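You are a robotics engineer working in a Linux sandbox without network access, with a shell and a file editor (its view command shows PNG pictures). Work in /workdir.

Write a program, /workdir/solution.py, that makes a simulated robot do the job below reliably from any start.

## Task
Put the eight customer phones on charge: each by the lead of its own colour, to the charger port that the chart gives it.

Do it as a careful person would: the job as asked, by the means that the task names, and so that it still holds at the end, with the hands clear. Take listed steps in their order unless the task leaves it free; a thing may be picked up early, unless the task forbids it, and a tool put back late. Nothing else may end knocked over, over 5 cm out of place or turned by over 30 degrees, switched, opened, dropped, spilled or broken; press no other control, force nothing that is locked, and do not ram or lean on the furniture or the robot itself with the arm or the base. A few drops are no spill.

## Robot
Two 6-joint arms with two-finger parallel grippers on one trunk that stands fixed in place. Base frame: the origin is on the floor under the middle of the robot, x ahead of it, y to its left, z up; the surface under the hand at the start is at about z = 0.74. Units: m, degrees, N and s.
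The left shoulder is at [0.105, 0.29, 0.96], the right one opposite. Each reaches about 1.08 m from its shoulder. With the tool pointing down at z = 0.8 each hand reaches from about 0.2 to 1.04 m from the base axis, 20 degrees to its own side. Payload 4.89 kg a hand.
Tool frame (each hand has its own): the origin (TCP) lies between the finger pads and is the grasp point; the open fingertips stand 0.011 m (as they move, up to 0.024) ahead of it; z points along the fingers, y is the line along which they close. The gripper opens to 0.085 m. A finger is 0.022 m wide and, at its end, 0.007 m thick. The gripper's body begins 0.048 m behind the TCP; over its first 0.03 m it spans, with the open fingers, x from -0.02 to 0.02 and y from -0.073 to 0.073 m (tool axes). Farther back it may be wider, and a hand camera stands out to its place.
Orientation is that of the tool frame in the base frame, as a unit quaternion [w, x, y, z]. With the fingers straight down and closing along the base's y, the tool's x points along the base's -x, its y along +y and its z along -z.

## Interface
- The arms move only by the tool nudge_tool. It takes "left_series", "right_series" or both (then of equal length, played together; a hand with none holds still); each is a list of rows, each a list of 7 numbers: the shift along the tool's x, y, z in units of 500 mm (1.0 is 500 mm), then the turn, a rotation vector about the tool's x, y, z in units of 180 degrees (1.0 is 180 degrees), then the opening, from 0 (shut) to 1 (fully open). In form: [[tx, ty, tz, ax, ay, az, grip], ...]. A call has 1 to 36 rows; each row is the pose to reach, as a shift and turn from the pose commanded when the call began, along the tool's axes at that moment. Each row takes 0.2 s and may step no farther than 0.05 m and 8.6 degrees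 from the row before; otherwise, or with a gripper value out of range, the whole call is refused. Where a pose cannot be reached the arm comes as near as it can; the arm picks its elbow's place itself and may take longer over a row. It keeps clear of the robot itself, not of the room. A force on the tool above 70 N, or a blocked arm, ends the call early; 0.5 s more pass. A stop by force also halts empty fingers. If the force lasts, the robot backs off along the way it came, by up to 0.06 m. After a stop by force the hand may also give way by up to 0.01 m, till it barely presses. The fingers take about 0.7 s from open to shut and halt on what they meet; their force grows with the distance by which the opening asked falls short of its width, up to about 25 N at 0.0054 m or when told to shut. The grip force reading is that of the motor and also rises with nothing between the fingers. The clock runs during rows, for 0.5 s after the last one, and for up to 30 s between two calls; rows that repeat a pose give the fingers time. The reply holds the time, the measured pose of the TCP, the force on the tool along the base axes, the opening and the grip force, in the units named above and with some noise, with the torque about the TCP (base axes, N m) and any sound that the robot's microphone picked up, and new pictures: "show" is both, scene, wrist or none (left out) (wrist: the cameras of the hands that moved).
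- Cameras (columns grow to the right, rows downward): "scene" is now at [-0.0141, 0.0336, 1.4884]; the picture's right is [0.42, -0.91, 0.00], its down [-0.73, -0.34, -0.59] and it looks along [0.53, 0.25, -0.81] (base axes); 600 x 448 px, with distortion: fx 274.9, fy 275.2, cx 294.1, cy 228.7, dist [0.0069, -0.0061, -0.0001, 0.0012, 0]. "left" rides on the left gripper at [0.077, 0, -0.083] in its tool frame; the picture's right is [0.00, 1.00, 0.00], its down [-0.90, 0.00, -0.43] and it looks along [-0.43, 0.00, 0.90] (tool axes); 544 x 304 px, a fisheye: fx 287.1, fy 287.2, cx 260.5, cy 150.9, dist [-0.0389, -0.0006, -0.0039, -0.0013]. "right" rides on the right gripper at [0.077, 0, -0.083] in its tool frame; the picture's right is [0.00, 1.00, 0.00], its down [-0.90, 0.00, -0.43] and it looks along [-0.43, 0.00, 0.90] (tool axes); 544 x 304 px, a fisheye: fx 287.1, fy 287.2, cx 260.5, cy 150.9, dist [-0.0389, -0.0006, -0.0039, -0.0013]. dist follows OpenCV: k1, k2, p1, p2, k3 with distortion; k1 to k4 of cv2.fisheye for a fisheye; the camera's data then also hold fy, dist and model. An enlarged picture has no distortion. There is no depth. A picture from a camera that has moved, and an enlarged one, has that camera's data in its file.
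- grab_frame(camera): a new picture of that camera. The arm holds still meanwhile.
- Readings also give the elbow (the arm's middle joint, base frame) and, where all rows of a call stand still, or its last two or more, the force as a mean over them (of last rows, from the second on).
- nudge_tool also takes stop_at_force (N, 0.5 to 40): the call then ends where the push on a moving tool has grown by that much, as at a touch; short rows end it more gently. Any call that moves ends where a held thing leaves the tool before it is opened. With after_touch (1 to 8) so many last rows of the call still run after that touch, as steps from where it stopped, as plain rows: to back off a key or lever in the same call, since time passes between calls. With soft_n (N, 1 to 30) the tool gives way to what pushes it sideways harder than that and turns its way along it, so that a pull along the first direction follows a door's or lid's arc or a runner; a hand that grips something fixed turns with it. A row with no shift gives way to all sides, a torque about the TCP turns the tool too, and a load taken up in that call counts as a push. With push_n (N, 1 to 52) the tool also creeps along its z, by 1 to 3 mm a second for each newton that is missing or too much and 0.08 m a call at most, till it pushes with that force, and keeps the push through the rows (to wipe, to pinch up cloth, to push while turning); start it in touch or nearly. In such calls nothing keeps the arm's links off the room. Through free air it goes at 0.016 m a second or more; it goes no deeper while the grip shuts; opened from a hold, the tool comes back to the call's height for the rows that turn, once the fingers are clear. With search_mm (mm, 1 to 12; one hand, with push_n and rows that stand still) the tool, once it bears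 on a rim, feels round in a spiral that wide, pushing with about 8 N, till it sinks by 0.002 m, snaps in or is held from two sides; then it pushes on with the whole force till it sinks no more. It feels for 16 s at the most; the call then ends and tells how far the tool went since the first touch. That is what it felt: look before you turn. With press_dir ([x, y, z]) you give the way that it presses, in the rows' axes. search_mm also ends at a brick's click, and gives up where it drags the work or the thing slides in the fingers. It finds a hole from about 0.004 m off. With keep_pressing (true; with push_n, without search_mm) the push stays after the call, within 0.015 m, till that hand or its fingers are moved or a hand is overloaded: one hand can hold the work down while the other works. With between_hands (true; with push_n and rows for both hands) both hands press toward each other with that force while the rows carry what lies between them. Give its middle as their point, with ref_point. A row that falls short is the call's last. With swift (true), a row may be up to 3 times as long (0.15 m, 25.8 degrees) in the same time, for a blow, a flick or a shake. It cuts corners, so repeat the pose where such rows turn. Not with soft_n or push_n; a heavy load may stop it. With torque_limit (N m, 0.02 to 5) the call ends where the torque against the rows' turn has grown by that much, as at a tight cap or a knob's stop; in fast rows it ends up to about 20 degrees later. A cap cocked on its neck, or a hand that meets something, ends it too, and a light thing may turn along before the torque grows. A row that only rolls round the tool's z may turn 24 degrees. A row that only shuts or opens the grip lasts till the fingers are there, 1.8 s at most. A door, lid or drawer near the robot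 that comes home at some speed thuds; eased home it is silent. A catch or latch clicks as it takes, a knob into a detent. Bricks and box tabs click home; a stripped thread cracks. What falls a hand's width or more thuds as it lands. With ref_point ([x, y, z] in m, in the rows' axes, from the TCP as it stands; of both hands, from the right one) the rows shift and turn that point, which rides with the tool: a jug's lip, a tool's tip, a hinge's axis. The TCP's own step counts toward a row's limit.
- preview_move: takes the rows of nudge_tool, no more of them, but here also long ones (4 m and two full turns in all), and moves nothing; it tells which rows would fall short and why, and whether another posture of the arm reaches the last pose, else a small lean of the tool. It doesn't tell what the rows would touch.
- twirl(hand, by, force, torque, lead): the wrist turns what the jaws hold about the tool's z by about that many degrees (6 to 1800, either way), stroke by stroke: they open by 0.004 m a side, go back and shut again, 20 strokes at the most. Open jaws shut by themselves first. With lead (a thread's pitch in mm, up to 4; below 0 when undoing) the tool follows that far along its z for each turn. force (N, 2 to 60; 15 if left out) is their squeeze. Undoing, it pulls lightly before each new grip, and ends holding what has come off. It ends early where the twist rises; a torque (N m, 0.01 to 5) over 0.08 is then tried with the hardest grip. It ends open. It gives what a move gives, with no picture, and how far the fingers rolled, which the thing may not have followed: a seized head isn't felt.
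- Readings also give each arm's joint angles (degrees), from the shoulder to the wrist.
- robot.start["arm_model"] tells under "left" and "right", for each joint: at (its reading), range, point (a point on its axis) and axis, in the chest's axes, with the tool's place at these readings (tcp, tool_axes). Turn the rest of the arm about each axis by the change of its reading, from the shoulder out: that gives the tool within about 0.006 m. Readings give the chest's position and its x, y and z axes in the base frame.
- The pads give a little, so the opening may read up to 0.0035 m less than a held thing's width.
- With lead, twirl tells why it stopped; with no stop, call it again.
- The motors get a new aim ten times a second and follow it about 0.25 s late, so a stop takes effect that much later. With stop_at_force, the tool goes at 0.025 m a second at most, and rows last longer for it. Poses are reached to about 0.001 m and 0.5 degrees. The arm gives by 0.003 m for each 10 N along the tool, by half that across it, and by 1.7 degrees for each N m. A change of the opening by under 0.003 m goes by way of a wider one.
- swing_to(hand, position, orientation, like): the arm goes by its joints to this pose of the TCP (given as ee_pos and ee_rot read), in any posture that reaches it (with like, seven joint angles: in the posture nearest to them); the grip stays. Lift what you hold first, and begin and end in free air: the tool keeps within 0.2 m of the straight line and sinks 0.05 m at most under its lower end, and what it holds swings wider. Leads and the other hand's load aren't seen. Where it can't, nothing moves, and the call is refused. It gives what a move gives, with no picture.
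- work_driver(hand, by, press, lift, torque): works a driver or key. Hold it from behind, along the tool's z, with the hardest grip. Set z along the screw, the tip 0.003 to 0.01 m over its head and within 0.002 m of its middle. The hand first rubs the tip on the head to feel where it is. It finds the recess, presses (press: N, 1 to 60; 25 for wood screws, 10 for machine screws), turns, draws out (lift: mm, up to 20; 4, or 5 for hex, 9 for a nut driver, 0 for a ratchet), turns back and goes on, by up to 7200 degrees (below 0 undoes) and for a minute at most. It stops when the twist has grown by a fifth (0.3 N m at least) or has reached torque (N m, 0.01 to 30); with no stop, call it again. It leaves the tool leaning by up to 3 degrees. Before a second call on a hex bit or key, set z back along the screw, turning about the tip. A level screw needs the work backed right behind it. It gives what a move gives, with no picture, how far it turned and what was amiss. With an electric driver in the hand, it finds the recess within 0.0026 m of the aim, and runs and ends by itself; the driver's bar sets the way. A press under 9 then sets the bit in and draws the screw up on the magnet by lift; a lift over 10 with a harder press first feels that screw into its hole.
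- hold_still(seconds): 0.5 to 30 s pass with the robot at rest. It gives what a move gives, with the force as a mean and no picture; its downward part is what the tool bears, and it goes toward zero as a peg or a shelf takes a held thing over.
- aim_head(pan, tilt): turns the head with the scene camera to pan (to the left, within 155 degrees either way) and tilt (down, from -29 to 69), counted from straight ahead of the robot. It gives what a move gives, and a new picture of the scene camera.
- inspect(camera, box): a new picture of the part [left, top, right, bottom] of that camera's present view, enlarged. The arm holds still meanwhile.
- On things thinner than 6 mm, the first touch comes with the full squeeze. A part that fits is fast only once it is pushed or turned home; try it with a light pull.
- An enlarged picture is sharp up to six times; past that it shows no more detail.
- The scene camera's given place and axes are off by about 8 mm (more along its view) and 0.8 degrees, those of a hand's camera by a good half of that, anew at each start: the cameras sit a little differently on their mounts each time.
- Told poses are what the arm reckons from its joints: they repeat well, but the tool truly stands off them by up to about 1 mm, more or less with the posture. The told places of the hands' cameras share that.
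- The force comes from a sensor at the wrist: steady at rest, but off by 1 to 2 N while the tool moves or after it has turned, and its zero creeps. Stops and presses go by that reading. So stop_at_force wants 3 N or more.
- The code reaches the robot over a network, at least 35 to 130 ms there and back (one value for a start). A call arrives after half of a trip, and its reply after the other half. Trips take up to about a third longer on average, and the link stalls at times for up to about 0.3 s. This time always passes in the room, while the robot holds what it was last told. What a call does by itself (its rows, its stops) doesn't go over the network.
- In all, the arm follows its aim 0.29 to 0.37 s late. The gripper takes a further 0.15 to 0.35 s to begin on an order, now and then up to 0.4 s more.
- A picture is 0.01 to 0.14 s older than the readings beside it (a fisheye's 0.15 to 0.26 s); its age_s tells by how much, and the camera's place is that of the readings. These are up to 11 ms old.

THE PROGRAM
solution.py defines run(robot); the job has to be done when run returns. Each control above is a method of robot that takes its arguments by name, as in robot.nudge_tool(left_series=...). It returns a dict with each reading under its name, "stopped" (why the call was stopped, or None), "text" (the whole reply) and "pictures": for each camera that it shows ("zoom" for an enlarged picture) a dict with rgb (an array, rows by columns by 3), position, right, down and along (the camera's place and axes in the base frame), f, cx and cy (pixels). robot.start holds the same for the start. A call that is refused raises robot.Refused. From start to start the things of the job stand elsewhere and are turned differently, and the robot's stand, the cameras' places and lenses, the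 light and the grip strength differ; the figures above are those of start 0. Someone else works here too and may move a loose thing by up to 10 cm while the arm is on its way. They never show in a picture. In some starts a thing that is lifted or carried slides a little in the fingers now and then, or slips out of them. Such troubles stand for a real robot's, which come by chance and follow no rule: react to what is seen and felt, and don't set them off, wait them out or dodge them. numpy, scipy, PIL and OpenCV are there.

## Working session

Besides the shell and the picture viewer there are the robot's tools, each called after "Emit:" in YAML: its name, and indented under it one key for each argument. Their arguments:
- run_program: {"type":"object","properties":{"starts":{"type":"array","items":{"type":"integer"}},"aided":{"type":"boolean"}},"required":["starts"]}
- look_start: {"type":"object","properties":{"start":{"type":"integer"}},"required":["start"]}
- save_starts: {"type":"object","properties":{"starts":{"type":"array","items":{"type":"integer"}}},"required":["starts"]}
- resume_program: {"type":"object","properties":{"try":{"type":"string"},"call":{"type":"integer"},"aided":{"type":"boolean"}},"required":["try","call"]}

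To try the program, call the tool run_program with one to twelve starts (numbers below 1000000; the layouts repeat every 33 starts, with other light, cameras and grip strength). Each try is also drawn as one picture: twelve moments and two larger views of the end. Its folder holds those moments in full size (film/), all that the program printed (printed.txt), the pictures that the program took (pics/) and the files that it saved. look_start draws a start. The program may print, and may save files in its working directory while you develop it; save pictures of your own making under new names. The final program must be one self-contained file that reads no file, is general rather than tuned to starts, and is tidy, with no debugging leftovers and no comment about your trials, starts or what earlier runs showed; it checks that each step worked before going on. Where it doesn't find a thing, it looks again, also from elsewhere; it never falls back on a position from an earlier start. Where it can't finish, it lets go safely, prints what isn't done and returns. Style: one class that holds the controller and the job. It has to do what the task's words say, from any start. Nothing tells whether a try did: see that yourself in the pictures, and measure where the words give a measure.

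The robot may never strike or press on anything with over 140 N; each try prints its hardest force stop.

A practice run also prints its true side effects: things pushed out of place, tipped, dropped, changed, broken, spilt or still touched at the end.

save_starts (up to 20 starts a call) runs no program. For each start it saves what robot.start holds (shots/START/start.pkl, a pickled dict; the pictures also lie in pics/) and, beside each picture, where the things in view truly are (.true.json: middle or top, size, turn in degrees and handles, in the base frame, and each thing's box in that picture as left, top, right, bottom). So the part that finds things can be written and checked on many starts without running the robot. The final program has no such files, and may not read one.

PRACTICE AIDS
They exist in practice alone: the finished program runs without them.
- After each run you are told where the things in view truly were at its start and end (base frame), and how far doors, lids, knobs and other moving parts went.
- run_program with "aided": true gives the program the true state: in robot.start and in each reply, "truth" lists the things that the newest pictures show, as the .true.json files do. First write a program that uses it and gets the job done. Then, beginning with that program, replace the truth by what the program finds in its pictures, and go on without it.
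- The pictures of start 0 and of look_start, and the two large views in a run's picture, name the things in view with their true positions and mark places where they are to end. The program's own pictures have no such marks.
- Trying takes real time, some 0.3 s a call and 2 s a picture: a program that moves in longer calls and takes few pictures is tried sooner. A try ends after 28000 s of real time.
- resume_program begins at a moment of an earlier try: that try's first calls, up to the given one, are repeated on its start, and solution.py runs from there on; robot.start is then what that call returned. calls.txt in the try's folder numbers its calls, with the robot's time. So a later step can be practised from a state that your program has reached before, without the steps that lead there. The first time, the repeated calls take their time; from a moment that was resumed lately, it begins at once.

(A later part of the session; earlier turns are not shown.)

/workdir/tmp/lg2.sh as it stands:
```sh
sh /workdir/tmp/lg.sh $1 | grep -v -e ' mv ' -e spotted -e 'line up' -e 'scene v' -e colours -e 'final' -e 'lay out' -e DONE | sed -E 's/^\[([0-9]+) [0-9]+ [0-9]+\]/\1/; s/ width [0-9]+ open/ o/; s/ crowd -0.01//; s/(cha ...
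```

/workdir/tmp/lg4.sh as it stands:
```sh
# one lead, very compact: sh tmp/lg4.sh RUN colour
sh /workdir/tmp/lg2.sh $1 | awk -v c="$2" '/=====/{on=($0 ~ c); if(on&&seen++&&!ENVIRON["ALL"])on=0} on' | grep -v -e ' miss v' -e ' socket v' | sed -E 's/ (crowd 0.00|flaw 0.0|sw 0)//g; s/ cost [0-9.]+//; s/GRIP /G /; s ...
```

```bash
cd /workdir; sh tmp/lg4.sh 033_start429 orange | cut -c1-150 | head -44;  sh tmp/lg4.sh 033_start429 pink | cut -c1-220; grep -h -e "70 N" -e "leant" -e blocked runs/033_*/log.txt | cut -c1-230; for s in 420 423 424 430 431; do grep RuntimeError runs/033_start$s/log.txt | tail -1; done
```

```text
337 ===== orange ; sv [ .01 -.26] 97 ; sv [ .01 -.26] 98 ; G cable left d0 s85 x1 k0 ; sv [-.04 -.26] 99 ; sv [-.15 -.28] 100
360 m102 (-235 -157 5.6 | 83 -2 -2) .91 ; G d0 s85 x1 flaw .3 k-2
367 RELEASE (-173 -163 4.7 | 93 0 -2) ; sv [-.16 -.38] 103 ; sv [-.22 -.27] 104
377 m106 (-171 -164 4.0 | 74 15 -1) .93 ; G d0 s85 x1 k-1
384 RELEASE (-127 -41 7.2 | 86 -0 -1) ; sv [-.14 -.25] 107
392 m109 (-127 -44 4.6 | 81 19 101) .93
394 m110 (-127 -44 4.4 | 81 19 101) .92 ; G d0 s85 x1 k101
400 RELEASE (-133 171 8.4 | 88 0 100) ; sv [-.14 -.04] 111
408 m113 (-134 171 4.6 | 70 19 12) .96 ; G d0 s85 x1 k12
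415 RELEASE (-92 247 8.2 | 76 0 12) ; sv [-.14 .04] 114
423 m116 (-91 249 5.0 | 61 19 14) .91 ; G d0 s72 x1 k14
430 RELEASE (-91 261 7.9 | 82 0 14) ; sv [-.12 .05] 117
438 m119 (-92 260 4.5 | 63 19 -169) .96 ; G d0 s65 x1 k-169
445 RELEASE (-128 243 8.1 | 84 0 -169) ; sv [-.15 .03] 120
453 m122 (-127 237 4.7 | 83 19 16) .97 ; G d0 s72 x1 k16
460 RELEASE (-116 270 8.2 | 82 -0 17) ; sv [-.15 .06] 123 ; sv [-.17 .08] 124
470 m126 (-117 265 4.6 | 83 19 14) .97 ; G d0 s65 x1 k14
477 RELEASE (-112 277 8.4 | 81 -0 14) ; sv [-.14 .07] 127
485 m129 (-112 275 4.7 | 79 19 -69) .96 ; G d0 s65 x1 k-69
492 RELEASE (-111 253 8.1 | 86 0 -69) ; sv [-.13 .04] 130 ; sv [-.13 .2] 131
502 m133 (-110 251 4.6 | 101 5 57) .98 ; G d0 s85 x1 k57
509 RELEASE (-132 215 6.8 | 90 0 57) ; sv [-.13 .] 134
517 m136 (-131 218 4.5 | 81 18 60) .98 ; G d0 s79 x1 k60
524 RELEASE (-110 244 8.5 | 86 0 60) ; sv [-.12 .03] 137
532 m139 (-110 237 4.7 | 98 14 44) .96 ; G d0 s79 x1 k44
539 RELEASE (-164 270 7.4 | 97 0 44) ; sv [-.14 .06] 140
547 m142 (-163 271 3.8 | 102 14 -41) .95 ; G d0 s79 x1 crowd .01 k-41
554 RELEASE (-168 267 7.7 | 96 0 -41)
556 FAILED orange
594 ===== pink
598 m154 (182 -164 4.2 | 102 0 0) .94 ; G d1 s50 x1 flaw .3 k0
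605 hv155 .97 ; T3(2.8) ; sv [-.18 -.11] 156 ; sv [-.18 -.11] 157 ; sv [-.19 .] 158 ; sv [-.19 .] 159 ; sv [-.08 -.24] 160 ;
635 UNPLUG
649 m169 (-96 -59 7.7 | -63 0 56) .96
651 m170 (-96 -59 7.6 | -63 0 56) .96 ; G d0 s108 x1 flaw 1.7 k50
657 TIMEOUT
658 END seated 12 pics 171 real 2419 lay:reph T:the_fingers_did_not CABLE:orch lay:orca lay:orph lay:orph lay:orph lay:orph lay:orph lay:orph lay:orph lay:orph lay:orph lay:orph lay:orph lay:orph lay:orph UNPLUG:pich T
[189 362 702]   mv l 3 (-208.2 120.2 33.4 | 116 -5 2) err [ 1.7 -0.2  7.2] F [-3.5  2.2  2.4] w 0.0 stops so far: 1, the hardest at 70 N stopped in row 3 (left hand): the force on the tool passed its limit at 70 N (the readings ar
[190 364 705]   mv l 1 (-208.0 120.1 33.2 | 116 -5 2) err [ 0.2 -0.1 -0.2] F [-1.9  2.2  1.6] w 44.0 stops so far: 1, the hardest at 70 N
[191 366 706]   mv l 3 (-208.5 118.7 75.3 | 116 -5 2) err [-0.9  0.3 -0.8] F [-2.2  2.2  1. ] w 44.0 stops so far: 1, the hardest at 70 N
[192 372 712]   mv l 31 (-226.8 47.1 67.3 | -46 45 16) err [ 0.6  0.3 -0.6] F [ 1.2 -0.8  2.5] w 40.7 stops so far: 1, the hardest at 70 N
[194 374 715]   mv l 5 (-195.3 88.1 63.2 | -64 48 0) err [-0.4 -0.3 -0.5] F [ 1.1 -0.9  2.7] w 30.8 stops so far: 1, the hardest at 70 N
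[196 377 720]   mv l 6 (-178.1 77.9 61.8 | -43 50 -0) err [-0.3 -0.  -0.4] F [0.1 0.6 3.2] w 30.8 stops so far: 1, the hardest at 70 N
[198 379 723]   mv l 2 (-195.6 94.1 38.1 | -43 57 -0) err [-0.2 -0.4 -0.3] F [0.5 0.9 4.5] w 30.8 stops so far: 1, the hardest at 70 N
[199 380 724]   mv l 4 (-195.3 93.8 21.8 | -43 57 -0) err [ 0.1 -0.7 -0.6] F [0.1 0.7 4.2] w 30.8 stops so far: 1, the hardest at 70 N
[200 382 726]   mv l 1 (-195.3 93.9 21.9 | -43 57 -0) err [0.  0.1 0.1] F [0.5 0.6 4.4] w 16.8 stops so far: 1, the hardest at 70 N
[201 384 732]   mv l 3 (-175.7 75.9 57.7 | -43 57 -0) err [-0.1  0.4  0.5] F [-0.1  0.6  3.9] w 16.8 stops so far: 1, the hardest at 70 N
[203 394 748]   mv l 40 (-44.2 18.7 119.1 | -4 -35 -0) err [-1.   0.5 -1.2] F [ 1.6 -2.6 -3.7] w 16.8 stops so far: 1, the hardest at 70 N
[205 396 753]   mv l 5 (-17.5 14.9 102.9 | -0 -35 -1) err [ 0.8 -0.3  0.6] F [ 1.9 -2.8 -3.9] w 16.8 stops so far: 1, the hardest at 70 N
[206 399 758]   mv l 15 (-18.5 15.5 95.1 | -0 -36 -1) err [-0.1  0.  11.7] F [ 1.1 -0.3  0.2] w 16.8 stops so far: 1, the hardest at 70 N stopped in row 11 (left hand): the force on the tool changed by as much as was asked; the co
[207 402 764]   mv l 13 (-18.3 15.4 87.5 | -0 -37 -1) err [ 0.2 -0.1 11.3] F [1.3 0.2 0.1] w 16.8 heard: snap stops so far: 1, the hardest at 70 N stopped in row 13 (left hand): the force on the tool changed by as much as was aske
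[208 404 765]   mv l 1 (-18.4 15.3 87.3 | -0 -36 -0) err [-0.1 -0.1 -0.2] F [-0.2  0.1  0.4] w 23.9 stops so far: 1, the hardest at 70 N
[209 405 766]   mv l 3 (-41.6 15.9 119.0 | -0 -37 -1) err [ 0.6 -0.  -0.6] F [ 0.   0.  -0.8] w 23.9 stops so far: 1, the hardest at 70 N
[210 407 768]   mv l 5 (-97.6 16.8 176.9 | -3 -44 1) err [-0.8  0.4 -0. ] F [ 0.3 -0.4 -1.1] w 23.9 stops so far: 1, the hardest at 70 N
[211 410 770]   mv l 12 (-160.2 -19.0 304.2 | -42 10 7) err [-0.  -0.8  0.9] F [-0.2  0.9  3. ] w 84.8 stops so far: 1, the hardest at 70 N
[213 413 775]   mv l 11 (-176.1 -157.7 80.8 | -5 38 -9) err [ 0.6 -0.5 -0. ] F [-3.1  4.5  7.4] w 34.0 stops so far: 1, the hardest at 70 N
[215 416 778]   mv l 6 (-178.8 -71.8 62.9 | 14 48 -0) err [ 0.3 -0.7 -0.8] F [-3.5  5.3  8.2] w 23.9 stops so far: 1, the hardest at 70 N
[217 417 782]   mv l 2 (-202.1 -77.8 40.8 | 16 48 -0) err [0.1 0.6 0.5] F [-3.7  6.1  8.5] w 23.9 stops so far: 1, the hardest at 70 N
[218 419 783]   mv l 4 (-202.1 -78.0 24.6 | 16 48 -0) err [0.1 0.4 0.3] F [-3.9  5.6  8. ] w 23.9 stops so far: 1, the hardest at 70 N
[219 420 785]   mv l 1 (-202.1 -78.0 24.6 | 16 48 -0) err [0.1 0.4 0.3] F [-4.1  5.4  8.2] w 10.4 stops so far: 1, the hardest at 70 N
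[220 422 787]   mv l 3 (-179.2 -70.7 64.4 | 16 48 -0) err [0.1 0.5 0.4] F [-4.5  5.5  8.1] w 10.4 stops so far: 1, the hardest at 70 N
[221 426 797]   mv l 20 (109.8 20.5 216.3 | 89 -42 0) err [-0.   0.5 -0.1] F [-1.8  2.1  2.2] w 10.4 stops so far: 1, the hardest at 70 N
[223 429 805]   mv l 6 (109.5 31.0 161.3 | 89 -42 0) err [-0.2  0.8  0. ] F [-1.6  2.1  1.9] w 10.4 stops so far: 1, the hardest at 70 N
[224 432 814]   mv l 15 (110.4 30.7 150.6 | 90 -43 -0) err [0.6 0.7 8.3] F [-0.7  1.6  3.5] w 10.4 heard: snap stops so far: 1, the hardest at 70 N stopped in row 15 (left hand): the force on the tool changed by as much as was ask
[225 435 821]   mv l 10 (110.8 29.8 149.4 | 90 -42 -0) err [ 0.4 -0.9 11.8] F [-3.2  6.4 33.7] w 10.4 stops so far: 1, the hardest at 70 N
[226 436 823]   mv l 1 (110.4 30.0 150.5 | 90 -42 -0) err [-0.4  0.2  1.1] F [-0.1  3.9  6.1] w 10.4 stops so far: 1, the hardest at 70 N
[227 439 830]   mv l 1 (110.1 30.1 151.8 | 90 -42 0) err [-0.3  0.1  1.3] F [-0.1  0.2  0.5] w 16.8 stops so far: 1, the hardest at 70 N
[228 440 833]   mv l 2 (110.2 1.7 177.3 | 90 -42 -1) err [-0.1 -1.4 -2.8] F [-0.3  0.2 -0.6] w 17.2 stops so far: 1, the hardest at 70 N
[229 442 835]   mv l 5 (108.2 -40.0 245.4 | 91 -32 -1) err [ 0.   0.2 -0. ] F [-1.   0.2  0.5] w 17.2 stops so far: 1, the hardest at 70 N
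[231 447 842]   mv l 20 (-116.0 238.1 104.0 | 131 -6 -4) err [ 0.2 -0.2  0.5] F [-2.4  2.5  2.6] w 41.2 stops so far: 1, the hardest at 70 N
[233 449 844]   mv l 5 (-165.7 181.3 74.8 | 124 -0 0) err [-0.2 -0.3  1. ] F [-2.9  3.6  3.1] w 31.2 stops so far: 1, the hardest at 70 N
[235 451 847]   mv l 2 (-164.8 181.8 39.8 | 122 0 0) err [ 0.1  0.4 -0. ] F [-2.7  3.1  3.2] w 31.2 stops so far: 1, the hardest at 70 N
[236 452 849]   mv l 4 (-164.6 181.9 24.2 | 122 0 0) err [0.3 0.5 0.4] F [-3.4  3.1  3.5] w 30.8 stops so far: 1, the hardest at 70 N
[237 454 850]   mv l 1 (-164.6 181.9 24.1 | 122 0 0) err [0.3 0.5 0.3] F [-3.1  3.4  3.3] w 16.8 stops so far: 1, the hardest at 70 N
[238 456 855]   mv l 3 (-165.2 182.2 74.5 | 122 0 0) err [-0.5  0.1  0.4] F [-3.3  3.1  2.4] w 16.8 stops so far: 1, the hardest at 70 N
[240 466 878]   mv l 39 (-117.0 -6.0 35.0 | 78 0 -1) err [-0.9  0.4  0.4] F [-1.5  2.6  2.9] w 16.8 stops so far: 1, the hardest at 70 N
[241 467 882]   mv l 3 (-116.2 -6.5 25.0 | 78 0 -1) err [-0.1 -0.1  0.4] F [-1.8  2.4  3.5] w 16.8 stops so far: 1, the hardest at 70 N
[242 468 884]   mv l 1 (-116.2 -6.5 25.0 | 78 0 -1) err [-0.1 -0.1  0.4] F [-1.8  2.4  3.3] w 30.8 stops so far: 1, the hardest at 70 N
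[243 470 886]   mv l 3 (-116.8 -6.8 74.2 | 78 0 -1) err [-0.3 -0.5 -0.4] F [-2.   2.3  2.6] w 30.8 stops so far: 1, the hardest at 70 N
[244 471 888]   mv l 5 (-183.6 10.4 86.0 | 70 7 0) err [ 0.2 -0.4 -0.2] F [-2.1  2.2  3.1] w 40.7 stops so far: 1, the hardest at 70 N
[246 474 893]   mv l 9 (-107.7 30.2 63.8 | 78 48 -0) err [0.5 0.  0.1] F [-4.5  4.6  6.3] w 30.8 stops so far: 1, the hardest at 70 N
[248 476 898]   mv l 2 (-114.0 4.2 41.8 | 80 40 -0) err [ 0.3 -0.   0.4] F [-3.6  4.6  5.6] w 30.8 stops so far: 1, the hardest at 70 N
[249 477 900]   mv l 4 (-114.0 4.0 25.4 | 80 40 -0) err [ 0.3 -0.2 -0. ] F [-3.7  5.   6.2] w 30.8 stops so far: 1, the hardest at 70 N
[250 479 902]   mv l 1 (-113.9 4.0 25.4 | 80 40 -0) err [ 0.4 -0.2 -0. ] F [-3.8  4.8  5.7] w 16.8 stops so far: 1, the hardest at 70 N
[251 481 906]   mv l 3 (-110.5 24.1 67.7 | 80 40 -0) err [-0.1 -0.3 -0.1] F [-3.5  4.1  5.8] w 16.8 stops so far: 1, the hardest at 70 N
[253 490 932]   mv l 41 (-44.1 44.5 119.7 | 0 -42 0) err [-0.6  0.1  0.1] F [ 1.5 -2.7 -2.9] w 16.8 stops so far: 1, the hardest at 70 N
[255 492 942]   mv l 5 (-19.9 45.6 99.9 | -1 -45 0) err [-1.   0.3 -0. ] F [ 1.4 -3.  -2.4] w 16.8 stops so far: 1, the hardest at 70 N
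[256 495 951]   mv l 16 (-17.8 45.1 93.1 | -1 -44 -0) err [-0.3  0.1 12.1] F [ 0.1  0.  -0.6] w 16.8 stops so far: 1, the hardest at 70 N stopped in row 12 (left hand): the force on the tool changed by as much as was asked; the co
[257 499 959]   mv l 13 (-17.7 45.2 86.1 | -1 -46 0) err [ 0.1  0.1 11.9] F [0.2 0.1 0.2] w 16.8 heard: snap stops so far: 1, the hardest at 70 N stopped in row 13 (left hand): the force on the tool changed by as much as was asked
[258 500 962]   mv l 1 (-18.0 45.3 86.4 | -1 -46 -0) err [-0.3  0.1  0.3] F [-0.7  0.1  0. ] w 23.7 stops so far: 1, the hardest at 70 N
[259 501 965]   mv l 2 (-46.6 45.8 113.4 | -1 -46 -0) err [-0.1  0.2 -0.4] F [ 0.2 -0.2 -0.8] w 23.9 stops so far: 1, the hardest at 70 N
[260 503 967]   mv l 5 (-104.4 36.8 167.8 | -6 -46 11) err [0.3 0.6 0.2] F [ 0.7 -0.4 -0.7] w 23.9 stops so far: 1, the hardest at 70 N
[261 506 970]   mv l 12 (-162.0 -0.4 302.5 | 28 10 -5) err [0.8 0.1 0.1] F [-2.8  4.3  5.3] w 85.3 stops so far: 1, the hardest at 70 N
[263 509 975]   mv l 8 (-127.3 -6.6 89.1 | 29 18 1) err [-0.9 -0.   0.3] F [-3.9  4.6  6.7] w 36.8 stops so far: 1, the hardest at 70 N
[265 512 981]   mv l 10 (-145.6 49.1 63.2 | 16 48 0) err [ 0.5 -0.4 -0.5] F [-4.7  5.9  9.3] w 26.7 stops so far: 1, the hardest at 70 N
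[267 515 985]   mv l 3 (-171.7 42.4 42.2 | 13 31 -3) err [ 0.8 -0.2 -0.7] F [-3.6  5.1  7.4] w 25.2 stops so far: 1, the hardest at 70 N
[268 516 987]   mv l 4 (-172.6 42.7 27.1 | 13 32 -3) err [-0.1  0.1  0.2] F [-3.5  5.5  7.5] w 25.2 stops so far: 1, the hardest at 70 N
[269 518 989]   mv l 1 (-172.6 42.8 27.2 | 13 31 -3) err [-0.1  0.2  0.3] F [-3.7  5.4  7.5] w 10.8 stops so far: 1, the hardest at 70 N
[270 519 995]   mv l 3 (-157.3 48.3 72.8 | 13 32 -3) err [-0.5 -0.1  0.3] F [-4.1  4.7  6.9] w 10.8 stops so far: 1, the hardest at 70 N
[271 525 1013]   mv l 25 (134.9 -4.4 213.8 | 140 -58 0) err [-0.8  0.2  0.3] F [-2.   3.1  4. ] w 10.8 stops so far: 1, the hardest at 70 N
[273 533 1037]   mv l 35 (83.5 37.4 213.7 | -37 -58 -1) err [ 0.2 -0.3  0.2] F [ 1.  -1.1 -1.8] w 10.8 stops so far: 1, the hardest at 70 N
[274 535 1044]   mv l 5 (93.0 30.1 173.7 | -37 -58 -1) err [ 0.2 -0.2  0.5] F [ 0.5 -1.  -1.7] w 10.8 stops so far: 1, the hardest at 70 N
[275 538 1064]   mv l 14 (92.9 30.3 164.9 | -37 -58 -1) err [-0.2  0.1  8.4] F [0.3 0.  2.2] w 10.8 heard: snap stops so far: 1, the hardest at 70 N stopped in row 14 (left hand): the force on the tool changed by as much as was as
[276 541 1079]   mv l 10 (92.3 30.9 164.2 | -38 -60 -0) err [-0.6  0.6 12.2] F [-2.1 -0.2  5.3] w 10.8 stops so far: 1, the hardest at 70 N stopped in row 10 (left hand): the force on the tool changed by as much as was asked; the 
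[277 542 1083]   mv l 1 (92.3 30.9 164.2 | -38 -60 -0) err [0. 0. 0.] F [-1.9 -0.3  5.2] w 10.8 stops so far: 1, the hardest at 70 N
[278 544 1094]   mv l 1 (92.1 30.9 164.4 | -38 -60 -0) err [-0.2  0.   0.2] F [-0.3 -0.2  0.1] w 17.6 stops so far: 1, the hardest at 70 N
[279 546 1102]   mv l 3 (65.5 51.8 182.4 | -38 -60 -0) err [ 0.6 -0.5 -1.8] F [ 0.2 -0.3 -0.2] w 17.6 stops so far: 1, the hardest at 70 N
[280 548 1107]   mv l 5 (4.3 81.1 226.0 | -44 -57 16) err [-0.   0.2  1.2] F [ 0.6 -0.7 -0.2] w 17.6 stops so far: 1, the hardest at 70 N
[282 555 1116]   mv l 28 (-110.6 -303.3 292.1 | -114 23 13) err [ 0.6 -0.3 -2.1] F [1.  0.  4.4] w 85.3 stops so far: 1, the hardest at 70 N
[284 557 1121]   mv l 8 (-109.4 -226.0 103.6 | -92 6 2) err [-0.6 -0.4 -0.2] F [0.2 1.1 4.7] w 40.7 stops so far: 1, the hardest at 70 N
[286 559 1125]   mv l 5 (-167.9 -193.2 74.8 | -86 5 -0) err [0.  0.1 0.2] F [-0.1  1.1  4.7] w 30.8 stops so far: 1, the hardest at 70 N
[288 561 1129]   mv l 2 (-167.8 -190.2 41.0 | -86 5 -0) err [0.3 0.2 0.3] F [0.1 1.6 5. ] w 30.8 stops so far: 1, the hardest at 70 N
[289 562 1131]   mv l 4 (-168.0 -190.3 25.1 | -86 5 -0) err [0.1 0.1 0.4] F [-0.1  1.6  4.9] w 30.8 stops so far: 1, the hardest at 70 N
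[290 564 1132]   mv l 1 (-168.0 -190.3 25.1 | -86 5 -0) err [0.1 0.1 0.4] F [-0.2  1.6  4.9] w 16.8 stops so far: 1, the hardest at 70 N
[291 566 1137]   mv l 3 (-167.0 -192.8 75.0 | -86 5 -0) err [0.7 0.4 0. ] F [-0.6  1.8  4.3] w 16.8 stops so far: 1, the hardest at 70 N
[293 575 1157]   mv l 37 (-169.0 -7.6 35.5 | -86 5 2) err [-0.6  0.1 -0.4] F [-0.1  1.1  4.7] w 16.8 stops so far: 1, the hardest at 70 N
[294 576 1161]   mv l 3 (-168.5 -7.7 25.6 | -86 5 2) err [-0.1  0.  -0.3] F [-0.1  1.7  4.7] w 16.8 stops so far: 1, the hardest at 70 N
[295 578 1163]   mv l 1 (-168.6 -7.7 25.6 | -86 5 2) err [-0.2  0.  -0.3] F [-0.2  1.3  5. ] w 30.8 stops so far: 1, the hardest at 70 N
[296 579 1164]   mv l 3 (-169.9 -10.7 75.4 | -86 5 2) err [-0.9 -0.1 -0.3] F [-0.1  1.   3.9] w 30.8 stops so far: 1, the hardest at 70 N
[297 582 1166]   mv l 8 (-232.5 -65.4 76.6 | -89 34 -0) err [ 0.5 -0.1  0.2] F [0.  2.2 6.9] w 40.7 stops so far: 1, the hardest at 70 N
[299 583 1169]   mv l 5 (-164.9 -43.3 63.5 | -86 48 -0) err [ 0.3 -0.3 -0.2] F [-0.5  2.9  7.8] w 30.8 stops so far: 1, the hardest at 70 N
[301 585 1172]   mv l 2 (-168.1 -15.4 42.4 | -90 37 -0) err [0.6 0.4 0.1] F [0.1 2.1 6.9] w 30.8 stops so far: 1, the hardest at 70 N
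[302 586 1173]   mv l 4 (-168.3 -15.5 26.5 | -90 37 -0) err [0.4 0.3 0.2] F [-0.4  2.4  7.3] w 30.8 stops so far: 1, the hardest at 70 N
[303 588 1175]   mv l 1 (-168.3 -15.5 26.5 | -90 37 -0) err [0.4 0.3 0.2] F [-0.2  2.3  7.3] w 16.8 stops so far: 1, the hardest at 70 N
[304 590 1178]   mv l 3 (-167.6 -35.0 69.9 | -90 37 -0) err [ 0.4 -0.1 -0. ] F [-0.4  2.2  6.9] w 16.8 stops so far: 1, the hardest at 70 N
< truncated lines 127-281 >
...the hardest at 70 N
[516 1018 1952]   mv l 5 (-135.4 201.4 75.0 | -101 5 0) err [-0.   0.2  0.4] F [-1.3  1.1  0.5] w 23.9 stops so far: 1, the hardest at 70 N
[518 1020 1955]   mv l 2 (-133.3 207.8 43.0 | -99 -7 0) err [-0.   0.1  0.3] F [-1.3  0.3 -0.1] w 23.9 stops so far: 1, the hardest at 70 N
[519 1022 1957]   mv l 4 (-133.3 207.9 26.8 | -99 -7 0) err [-0.   0.2  0.1] F [-1.2  0.3 -0.1] w 23.9 stops so far: 1, the hardest at 70 N
[520 1023 1958]   mv l 1 (-133.3 207.9 26.8 | -99 -7 0) err [-0.   0.2  0.1] F [-1.3  0.7  0. ] w 9.9 stops so far: 1, the hardest at 70 N
[521 1027 1966]   mv l 3 (-133.2 211.7 76.8 | -99 -7 0) err [-0.3  0.1  0.2] F [-1.1  0.5 -0.8] w 9.9 stops so far: 1, the hardest at 70 N
[523 1037 1988]   mv l 44 (-111.6 225.7 35.4 | -94 11 0) err [-0.  -1.  -0.7] F [-1.   0.6  1.2] w 9.9 stops so far: 1, the hardest at 70 N
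[524 1038 1991]   mv l 2 (-111.2 227.9 26.4 | -94 11 0) err [0.4 1.2 0.3] F [-1.2  1.   0.9] w 9.9 stops so far: 1, the hardest at 70 N
[525 1040 1992]   mv l 1 (-111.3 227.9 26.3 | -94 11 0) err [-0.1  0.  -0.1] F [-1.2  0.8  1. ] w 23.7 stops so far: 1, the hardest at 70 N
[526 1041 1994]   mv l 3 (-113.1 220.0 75.3 | -94 11 -0) err [-1.1 -0.6 -0.2] F [-1.2  1.6  0.9] w 23.7 stops so far: 1, the hardest at 70 N
[527 1044 1996]   mv l 10 (-119.5 12.4 300.5 | -144 12 4) err [1.4 0.3 1.2] F [-0.2  0.1 -0.2] w 84.8 stops so far: 1, the hardest at 70 N
[529 1047 2001]   mv l 12 (-172.1 216.7 90.6 | -79 6 0) err [0.4 1.2 0.3] F [-1.6  1.   0.9] w 34.0 stops so far: 1, the hardest at 70 N
[531 1049 2003]   mv l 5 (-107.3 219.3 73.7 | -82 5 -0) err [ 0.4 -0.4 -0.9] F [-1.6  1.2  0.8] w 23.9 stops so far: 1, the hardest at 70 N
[533 1052 2007]   mv l 2 (-108.9 225.4 43.3 | -82 -3 -0) err [-0.4  0.1  0.8] F [-1.4  0.9  0.5] w 23.2 stops so far: 1, the hardest at 70 N
[534 1053 2009]   mv l 4 (-108.5 225.0 25.8 | -82 -3 -0) err [-0.  -0.3 -0.7] F [-1.7  1.   0.3] w 23.2 stops so far: 1, the hardest at 70 N
[535 1055 2010]   mv l 1 (-108.5 225.0 25.8 | -82 -3 0) err [-0.  -0.3 -0.7] F [-1.5  0.9  0.3] w 9.2 stops so far: 1, the hardest at 70 N
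[536 1058 2016]   mv l 3 (-108.3 226.7 75.4 | -82 -3 0) err [ 0.4  0.  -0.4] F [-2.1  0.7  0.3] w 9.2 stops so far: 1, the hardest at 70 N
[538 1068 2037]   mv l 41 (-161.9 254.1 35.7 | -83 11 0) err [ 0.4  0.1 -0.4] F [-1.2  1.4  1.4] w 9.2 stops so far: 1, the hardest at 70 N
[539 1069 2039]   mv l 2 (-161.9 254.0 25.9 | -83 11 0) err [ 0.4 -0.  -0.2] F [-1.9  1.5  1.8] w 9.2 stops so far: 1, the hardest at 70 N
[540 1070 2041]   mv l 1 (-161.9 254.0 25.9 | -83 11 0) err [ 0.4 -0.  -0.2] F [-1.9  1.4  1.6] w 23.2 stops so far: 1, the hardest at 70 N
[541 1071 2042]   mv l 3 (-161.8 248.4 75.5 | -83 11 0) err [-0.2  0.4 -0. ] F [-1.3  1.4  1. ] w 23.2 stops so far: 1, the hardest at 70 N
[542 1074 2044]   mv l 11 (-196.0 52.5 297.0 | -139 16 7) err [0.2 0.8 0.1] F [-0.2 -0.7 -0.5] w 85.3 stops so far: 1, the hardest at 70 N
[544 1078 2047]   mv l 11 (-89.9 258.5 88.8 | -84 11 3) err [ 0.   0.1 -0.2] F [-2.   1.1  0.7] w 33.6 stops so far: 1, the hardest at 70 N
[546 1080 2050]   mv l 5 (-158.3 247.8 74.8 | -79 5 0) err [ 0.2 -0.4  0.2] F [-1.6  1.4  0.8] w 23.7 stops so far: 1, the hardest at 70 N
[548 1082 2054]   mv l 2 (-160.4 259.3 41.7 | -78 -3 0) err [ 0.6 -0.   0. ] F [-1.4  0.8  0.3] w 23.7 stops so far: 1, the hardest at 70 N
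[549 1083 2055]   mv l 4 (-160.6 259.6 25.5 | -78 -3 0) err [ 0.4  0.3 -0.2] F [-1.5  0.7  0.7] w 23.7 stops so far: 1, the hardest at 70 N
[550 1084 2056]   mv l 1 (-160.6 259.5 25.5 | -78 -3 0) err [ 0.4  0.2 -0.2] F [-1.5  0.7  0.6] w 9.2 stops so far: 1, the hardest at 70 N
[551 1088 2062]   mv l 3 (-161.4 261.0 75.2 | -78 -3 0) err [-0.4 -0.3 -0.2] F [-2.   0.8  0. ] w 9.2 stops so far: 1, the hardest at 70 N
[553 1098 2083]   mv l 44 (-166.6 248.5 35.5 | -84 11 0) err [-0.3 -1.2 -0.6] F [-1.7  0.9  0.9] w 9.2 stops so far: 1, the hardest at 70 N
[554 1099 2085]   mv l 2 (-166.9 250.3 25.9 | -84 11 -0) err [-0.6  0.6 -0.2] F [-1.   1.   1.7] w 9.2 stops so far: 1, the hardest at 70 N
[555 1100 2087]   mv l 1 (-166.8 250.3 26.0 | -84 11 0) err [ 0.1 -0.   0.1] F [-1.2  0.8  1.6] w 23.2 stops so far: 1, the hardest at 70 N
[556 1102 2088]   mv l 3 (-165.9 243.6 75.7 | -84 11 0) err [-0.2 -0.1  0.2] F [-1.7  0.9  0.7] w 23.2 stops so far: 1, the hardest at 70 N
[558 1108 2095]   mv l 26 (144.6 -181.1 299.6 | -169 13 10) err [1.3 0.9 0.4] F [ 0.2 -1.2 -0.9] w 85.3 stops so far: 1, the hardest at 70 N
[560 1114 2100]   mv l 19 (136.2 -224.3 51.3 | -74 39 -7) err [-0.2 -0.5  0.4] F [-3.2  3.2  4.4] w 40.7 stops so far: 1, the hardest at 70 N
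[562 1116 2103]   mv l 6 (214.9 -136.8 67.7 | -64 40 -0) err [ 0.3 -0.5 -0.3] F [-2.6  2.9  3.8] w 30.8 stops so far: 1, the hardest at 70 N
[564 1117 2106]   mv l 2 (206.6 -118.5 41.3 | -64 40 -0) err [ 0.5 -1.2 -0.2] F [-3.2  3.   4.1] w 30.8 stops so far: 1, the hardest at 70 N
[565 1119 2107]   mv l 4 (206.3 -116.8 25.5 | -64 40 -0) err [0.2 0.5 0. ] F [-2.9  3.1  4.2] w 30.8 stops so far: 1, the hardest at 70 N
[566 1120 2109]   mv l 1 (206.3 -116.8 25.6 | -64 40 -0) err [0.2 0.5 0.1] F [-3.2  3.2  4.3] w 16.8 stops so far: 1, the hardest at 70 N
[567 1122 2113]   mv l 3 (215.0 -134.7 67.5 | -64 40 -0) err [-0.4  0.4 -0.7] F [-3.   3.1  3.5] w 16.8 stops so far: 1, the hardest at 70 N
[569 1135 2139]   mv l 59 (-46.7 -104.2 119.1 | -1 -50 0) err [-0.5  0.8  0.7] F [-2.   0.5 -3.3] w 16.8 stops so far: 1, the hardest at 70 N
[571 1137 2144]   mv l 5 (-21.6 -105.1 98.8 | -0 -52 -1) err [ 0.3 -0.6 -0.3] F [-1.9  0.4 -2.8] w 16.8 stops so far: 1, the hardest at 70 N
[572 1140 2150]   mv l 15 (-21.5 -104.3 91.8 | 0 -52 -1) err [ 0.1 -0.3 11.7] F [ 0.8  0.  -0.6] w 16.8 stops so far: 1, the hardest at 70 N stopped in row 11 (left hand): the force on the tool changed by as much as was asked; the
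[573 1144 2156]   mv l 13 (-21.4 -104.1 85.1 | 0 -53 -1) err [ 0.1  0.2 12.3] F [ 0.6 -0.3  1.9] w 16.8 heard: snap stops so far: 1, the hardest at 70 N stopped in row 13 (left hand): the force on the tool changed by as much as wa
[574 1145 2158]   mv l 1 (-21.7 -103.7 84.9 | -0 -52 -1) err [-0.3  0.4 -0.2] F [ 0.3 -1.7  2.6] w 23.7 stops so far: 1, the hardest at 70 N
[575 1146 2159]   mv l 2 (-52.5 -103.1 108.9 | 0 -52 -2) err [ 0.7  0.1 -0.4] F [-0.4 -0.2 -0.8] w 23.9 stops so far: 1, the hardest at 70 N
[576 1148 2160]   mv l 5 (-117.1 -96.8 155.6 | 15 -52 -17) err [-0.2 -0.1 -0.2] F [-0.4  1.1 -0.1] w 23.9 stops so far: 1, the hardest at 70 N
[577 1151 2163]   mv l 13 (-153.0 -125.1 303.6 | 40 11 -8) err [-0.  -0.8 -0.1] F [-4.   5.1  6.1] w 85.3 stops so far: 1, the hardest at 70 N
[579 1154 2166]   mv l 10 (-265.1 -151.8 62.5 | 75 49 8) err [-0.7  0.8  0.2] F [-6.2  8.4 10.5] w 32.1 stops so far: 1, the hardest at 70 N
[581 1156 2169]   mv l 5 (-184.1 -196.1 59.2 | 73 55 0) err [-0.1 -0.4 -0.1] F [-6.6  8.2 10.4] w 22.0 stops so far: 1, the hardest at 70 N
[583 1158 2171]   mv l 2 (-191.2 -221.0 39.4 | 76 53 0) err [-0.5 -0.8  0.1] F [-6.1  8.3 10.1] w 27.2 stops so far: 1, the hardest at 70 N
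[584 1159 2172]   mv l 4 (-190.5 -219.9 23.1 | 76 53 -0) err [ 0.2  0.3 -0.2] F [-6.7  8.1 10.2] w 27.2 stops so far: 1, the hardest at 70 N
[585 1161 2173]   mv l 1 (-190.5 -219.9 23.0 | 76 53 -0) err [ 0.2  0.3 -0.3] F [-6.8  8.2  9.9] w 13.2 stops so far: 1, the hardest at 70 N
[586 1162 2175]   mv l 3 (-184.2 -194.3 60.3 | 75 53 -1) err [0.1 0.7 0.2] F [-6.5  8.2 10.1] w 13.2 stops so far: 1, the hardest at 70 N
[587 1167 2185]   mv l 19 (114.7 -114.2 216.9 | 101 -42 -0) err [-0.9  1.6  0.5] F [-2.9  3.4  3.5] w 13.2 stops so far: 1, the hardest at 70 N
[589 1169 2191]   mv l 5 (113.2 -103.4 176.9 | 100 -42 0) err [-0.2  0.3  0.2] F [-2.9  3.8  4. ] w 13.2 stops so far: 1, the hardest at 70 N
[590 1172 2197]   mv l 14 (113.4 -104.5 167.6 | 101 -42 -0) err [ 0.  -1.   7.6] F [-2.1 -0.4 16.8] w 13.2 heard: snap stops so far: 1, the hardest at 70 N
[591 1174 2200]   mv l 1 (113.3 -104.5 167.7 | 101 -42 -0) err [-0.1 -1.   7.7] F [-0.3 -0.6  0.1] w 19.6 stops so far: 1, the hardest at 70 N
[592 1175 2201]   mv l 2 (118.5 -129.5 189.7 | 100 -42 0) err [ 0.1  1.5 -7.5] F [-0.1 -0.4 -0.2] w 20.0 stops so far: 1, the hardest at 70 N
[593 1177 2203]   mv l 5 (120.2 -173.9 257.3 | 97 -33 -3) err [ 0.3 -0.5  0.7] F [-0.4  0.3 -0.6] w 20.0 stops so far: 1, the hardest at 70 N
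[595 1184 2210]   mv l 30 (131.3 -263.2 49.1 | -64 42 17) err [ 0.2  0.7 -0.6] F [ 2.6 -1.9  2.5] w 40.7 stops so far: 1, the hardest at 70 N
[597 1186 2214]   mv l 5 (191.8 -206.0 68.2 | -79 40 0) err [-0.1 -0.4  0.2] F [ 2.1 -1.5  1.9] w 30.8 stops so far: 1, the hardest at 70 N
[599 1188 2217]   mv l 2 (188.4 -190.9 42.3 | -78 40 0) err [ 0.5 -0.5  0.8] F [ 2.1 -2.1  2.4] w 30.8 stops so far: 1, the hardest at 70 N
[600 1189 2218]   mv l 4 (188.0 -190.4 25.2 | -78 40 0) err [ 0.1 -0.  -0.3] F [ 1.8 -1.9  2.6] w 30.8 stops so far: 1, the hardest at 70 N
[601 1190 2220]   mv l 1 (187.8 -190.2 25.1 | -78 40 0) err [-0.1  0.2 -0.4] F [ 1.8 -1.6  2.7] w 16.8 stops so far: 1, the hardest at 70 N
[602 1192 2224]   mv l 3 (191.2 -209.7 66.9 | -78 40 0) err [-0.8  0.4 -0.9] F [ 2.1 -1.8  2.3] w 16.8 stops so far: 1, the hardest at 70 N
[604 1205 2247]   mv l 55 (-45.2 -45.5 118.5 | 1 -50 -0) err [ 0.9 -0.2  0.1] F [ 2.3 -3.9 -4.6] w 16.8 stops so far: 1, the hardest at 70 N
[606 1207 2255]   mv l 5 (-21.7 -44.6 99.2 | -0 -52 -0) err [-0.5  0.2 -0.3] F [ 2.4 -4.  -4. ] w 16.8 stops so far: 1, the hardest at 70 N
[607 1210 2264]   mv l 16 (-21.1 -44.8 92.5 | -0 -52 -0) err [-0.7  0.1 12. ] F [ 0.7  0.  -0.6] w 16.8 stops so far: 1, the hardest at 70 N stopped in row 12 (left hand): the force on the tool changed by as much as was asked; the
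[608 1213 2272]   mv l 13 (-21.2 -44.8 84.5 | -0 -53 -0) err [-0.1  0.  10.9] F [ 0.   1.1 25.1] w 16.8 heard: snap stops so far: 1, the hardest at 70 N
[609 1215 2277]   mv l 1 (-21.2 -44.8 84.6 | -0 -53 -0) err [-0.1  0.  11.1] F [ 0.2 -0.1 -0.4] w 23.9 stops so far: 1, the hardest at 70 N
[610 1216 2278]   mv l 2 (-51.7 -44.6 98.8 | -0 -52 -1) err [ 1.6 -0.2 -9.6] F [ 0.5  0.2 -0.2] w 23.9 stops so far: 1, the hardest at 70 N
[611 1218 2279]   mv l 5 (-116.5 -38.0 145.4 | 21 -51 -21) err [-0.   0.3  0. ] F [-0.5  0.6 -0.2] w 23.9 stops so far: 1, the hardest at 70 N
[612 1222 2282]   mv l 13 (-131.4 -117.8 302.3 | 53 9 -4) err [0.8 0.  0.3] F [-3.9  5.2  6.2] w 85.3 stops so far: 1, the hardest at 70 N
[614 1224 2285]   mv l 9 (-252.8 -200.0 282.8 | 22 -14 2) err [-0.5 -0.2  0.6] F [-1.5  2.8  3.9] w 85.3 stops so far: 1, the hardest at 70 N
[616 1227 2289]   mv l 9 (-189.7 17.0 299.9 | 45 14 10) err [ 1.1 -0.4  0.1] F [-3.9  5.2  7. ] w 85.3 stops so far: 1, the hardest at 70 N
[618 1230 2293]   mv l 8 (-101.1 -123.8 258.5 | 37 12 19) err [-0.2  0.3 -0.5] F [-3.4  4.9  7.1] w 85.3 stops so far: 1, the hardest at 70 N
[620 1232 2296]   mv l 5 (-58.9 -184.0 299.1 | 40 16 8) err [ 0.2  0.  -0.1] F [-4.1  5.3  7.3] w 85.3 stops so far: 1, the hardest at 70 N
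[622 1234 2300]   mv l 7 (-142.4 -231.0 273.0 | 35 -10 8) err [-0.7  0.1 -0.4] F [-1.9  3.5  4.8] w 85.3 stops so far: 1, the hardest at 70 N
[624 1238 2305]   mv l 13 (-67.0 200.0 298.2 | 23 14 3) err [ 0.5 -0.2 -0.6] F [-3.3  4.7  6.8] w 85.3 stops so far: 1, the hardest at 70 N
[626 1240 2308]   mv l 7 (-152.0 121.3 281.6 | 21 -10 8) err [ 0.6  0.5 -0.1] F [-2.   3.   4.3] w 85.3 stops so far: 1, the hardest at 70 N
[628 1244 2312]   mv l 14 (184.2 -171.9 295.4 | 61 17 -11) err [ 0.6  0.4 -1.3] F [-4.5  6.   7. ] w 85.3 stops so far: 1, the hardest at 70 N
[630 1246 2315]   mv l 7 (64.7 -226.3 278.4 | 54 -8 -11) err [-0.3 -0.3  0.5] F [-2.1  4.1  4.6] w 85.3 stops so far: 1, the hardest at 70 N
[632 1249 2320]   mv l 11 (274.8 52.8 298.7 | 107 14 -1) err [-0.1 -0.5 -0.6] F [-5.7  6.2  7. ] w 85.3 stops so far: 1, the hardest at 70 N
[634 1252 2324]   mv l 10 (215.4 -126.9 272.4 | 78 -17 -12) err [-0.1 -0.5  0.3] F [-3.   3.8  4.3] w 85.3 stops so far: 1, the hardest at 70 N
[636 1257 2330]   mv l 20 (-53.4 -45.3 108.3 | -0 -53 -0) err [-0.1 -0.9 -0.1] F [ 0.5  0.  -0.2] w 23.2 stops so far: 1, the hardest at 70 N
[637 1259 2332]   mv l 6 (-21.5 -44.8 84.6 | -0 -53 -0) err [-0.3  0.   0.1] F [ 0.  -0.4 -0.3] w 23.2 stops so far: 1, the hardest at 70 N
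[638 1260 2333]   mv l 1 (-21.5 -44.7 84.7 | -0 -54 -0) err [-0.3  0.1  0.2] F [ 0.1 -0.1  0.2] w 16.8 stops so far: 1, the hardest at 70 N
[639 1263 2340]   mv l 7 (-21.0 -44.8 109.2 | -0 -53 -0) err [ 0.5 -0.1 -0.5] F [ 0.1  0.  -0.9] w 16.8 heard: pop stops so far: 1, the hardest at 70 N
[640 1264 2343]   mv l 3 (-101.0 -44.6 134.5 | -0 -53 -0) err [0.2 0.2 0. ] F [ 0.2 -0.1 -0.9] w 16.8 stops so far: 1, the hardest at 70 N
[642 1276 2368]   mv l 46 (-102.3 -49.8 36.2 | 91 38 -1) err [ 0.3  0.3 -0.3] F [-6.   7.9  9. ] w 16.8 stops so far: 1, the hardest at 70 N
[643 1277 2370]   mv l 2 (-102.3 -49.9 26.6 | 91 38 -1) err [0.3 0.2 0.1] F [-5.9  7.4  9. ] w 16.8 stops so far: 1, the hardest at 70 N
[644 1278 2373]   mv l 1 (-102.3 -49.9 26.5 | 91 38 -1) err [0.3 0.2 0. ] F [-5.8  7.6  8.9] w 30.8 stops so far: 1, the hardest at 70 N
[645 1279 2376]   mv l 3 (-103.7 -30.3 69.5 | 91 38 -1) err [-0.3 -0.1  0. ] F [-5.4  7.5  8.5] w 30.8 stops so far: 1, the hardest at 70 N
[646 1281 2377]   mv l 5 (-173.9 -24.3 76.8 | 89 37 2) err [ 1.   0.1 -0. ] F [-5.8  7.5  8.7] w 40.7 stops so far: 1, the hardest at 70 N
[648 1283 2380]   mv l 5 (-103.4 -25.0 63.6 | 92 48 0) err [-0.4 -0.3 -0.1] F [-6.5  8.   9.5] w 30.8 stops so far: 1, the hardest at 70 N
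[650 1288 2386]   mv l 15 (-102.3 -62.5 76.2 | 119 -18 -6) err [-0.8 -0.7  0.1] F [-3.6  5.   5.5] w 28.0 stops so far: 1, the hardest at 70 N
[652 1289 2389]   mv l 2 (-103.0 -51.0 44.2 | 119 -18 -6) err [0.1 0.5 0.4] F [-3.9  4.2  5.2] w 28.0 stops so far: 1, the hardest at 70 N
[653 1291 2391]   mv l 4 (-102.3 -51.5 29.2 | 119 -18 -6) err [ 0.8 -0.   1.4] F [-4.2  5.  10. ] w 28.0 stops so far: 1, the hardest at 70 N
[654 1292 2394]   mv l 1 (-102.8 -51.0 29.4 | 119 -18 -6) err [-0.5  0.5  0.2] F [-4.1  4.3  8.8] w 14.0 stops so far: 1, the hardest at 70 N
[655 1295 2399]   mv l 3 (-102.0 -60.8 76.7 | 119 -18 -6) err [-1.   0.4 -1. ] F [-3.8  4.9  4.7] w 14.0 stops so far: 1, the hardest at 70 N
[657 1305 2418]   mv l 43 (-219.0 -21.7 42.7 | 44 -14 40) err [-0.2  0.8 -0.6] F [-2.   3.6  6.3] w 14.0 stops so far: 1, the hardest at 70 N
[411 798 1586]   mv l 7 (96.7 24.7 185.5 | -40 -40 -0) err [-0.9 -0.8 19.3] F [-0.4  0.6 -2. ] w 4.7 stops so far: 1, the hardest at 70 N stopped in row 3 (left hand): the force on the tool passed its limit at 70 N (the readings a
RuntimeError: its plug did not come out of the phone
RuntimeError: its plug did not come out of the phone
RuntimeError: its plug did not come out of the phone
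RuntimeError: its plug did not come out of the phone
RuntimeError: its plug did not come out of the phone
```

```bash
cd /workdir; ls; wc -l src/*.py; ls runs | tail -5; ls runs/033* | head -30
```

```text
mk.sh
pics
runs
shots
solution.py
src
start0
tmp
   272 src/a_geom.py
   189 src/b_vis.py
   302 src/c_plug.py
   103 src/d_grip.py
  1072 src/e_main.py
    91 src/z_dev.py
  2029 total
033_start427
033_start428
033_start429
033_start430
033_start431
runs/033_start420:
calls.txt
film
film.png
log.txt
marks.pkl
pics
printed.txt
solution.py
v001.pkz
v002.pkz
v003.pkz
v004.pkz
v005.pkz
v006.pkz
v007.pkz
v008.pkz
v009.pkz
v010.pkz
v011.pkz
v012.pkz
v013.pkz
v014.pkz
v015.pkz
v016.pkz
v017.pkz
v018.pkz
v019.pkz
v020.pkz
v021.pkz
```

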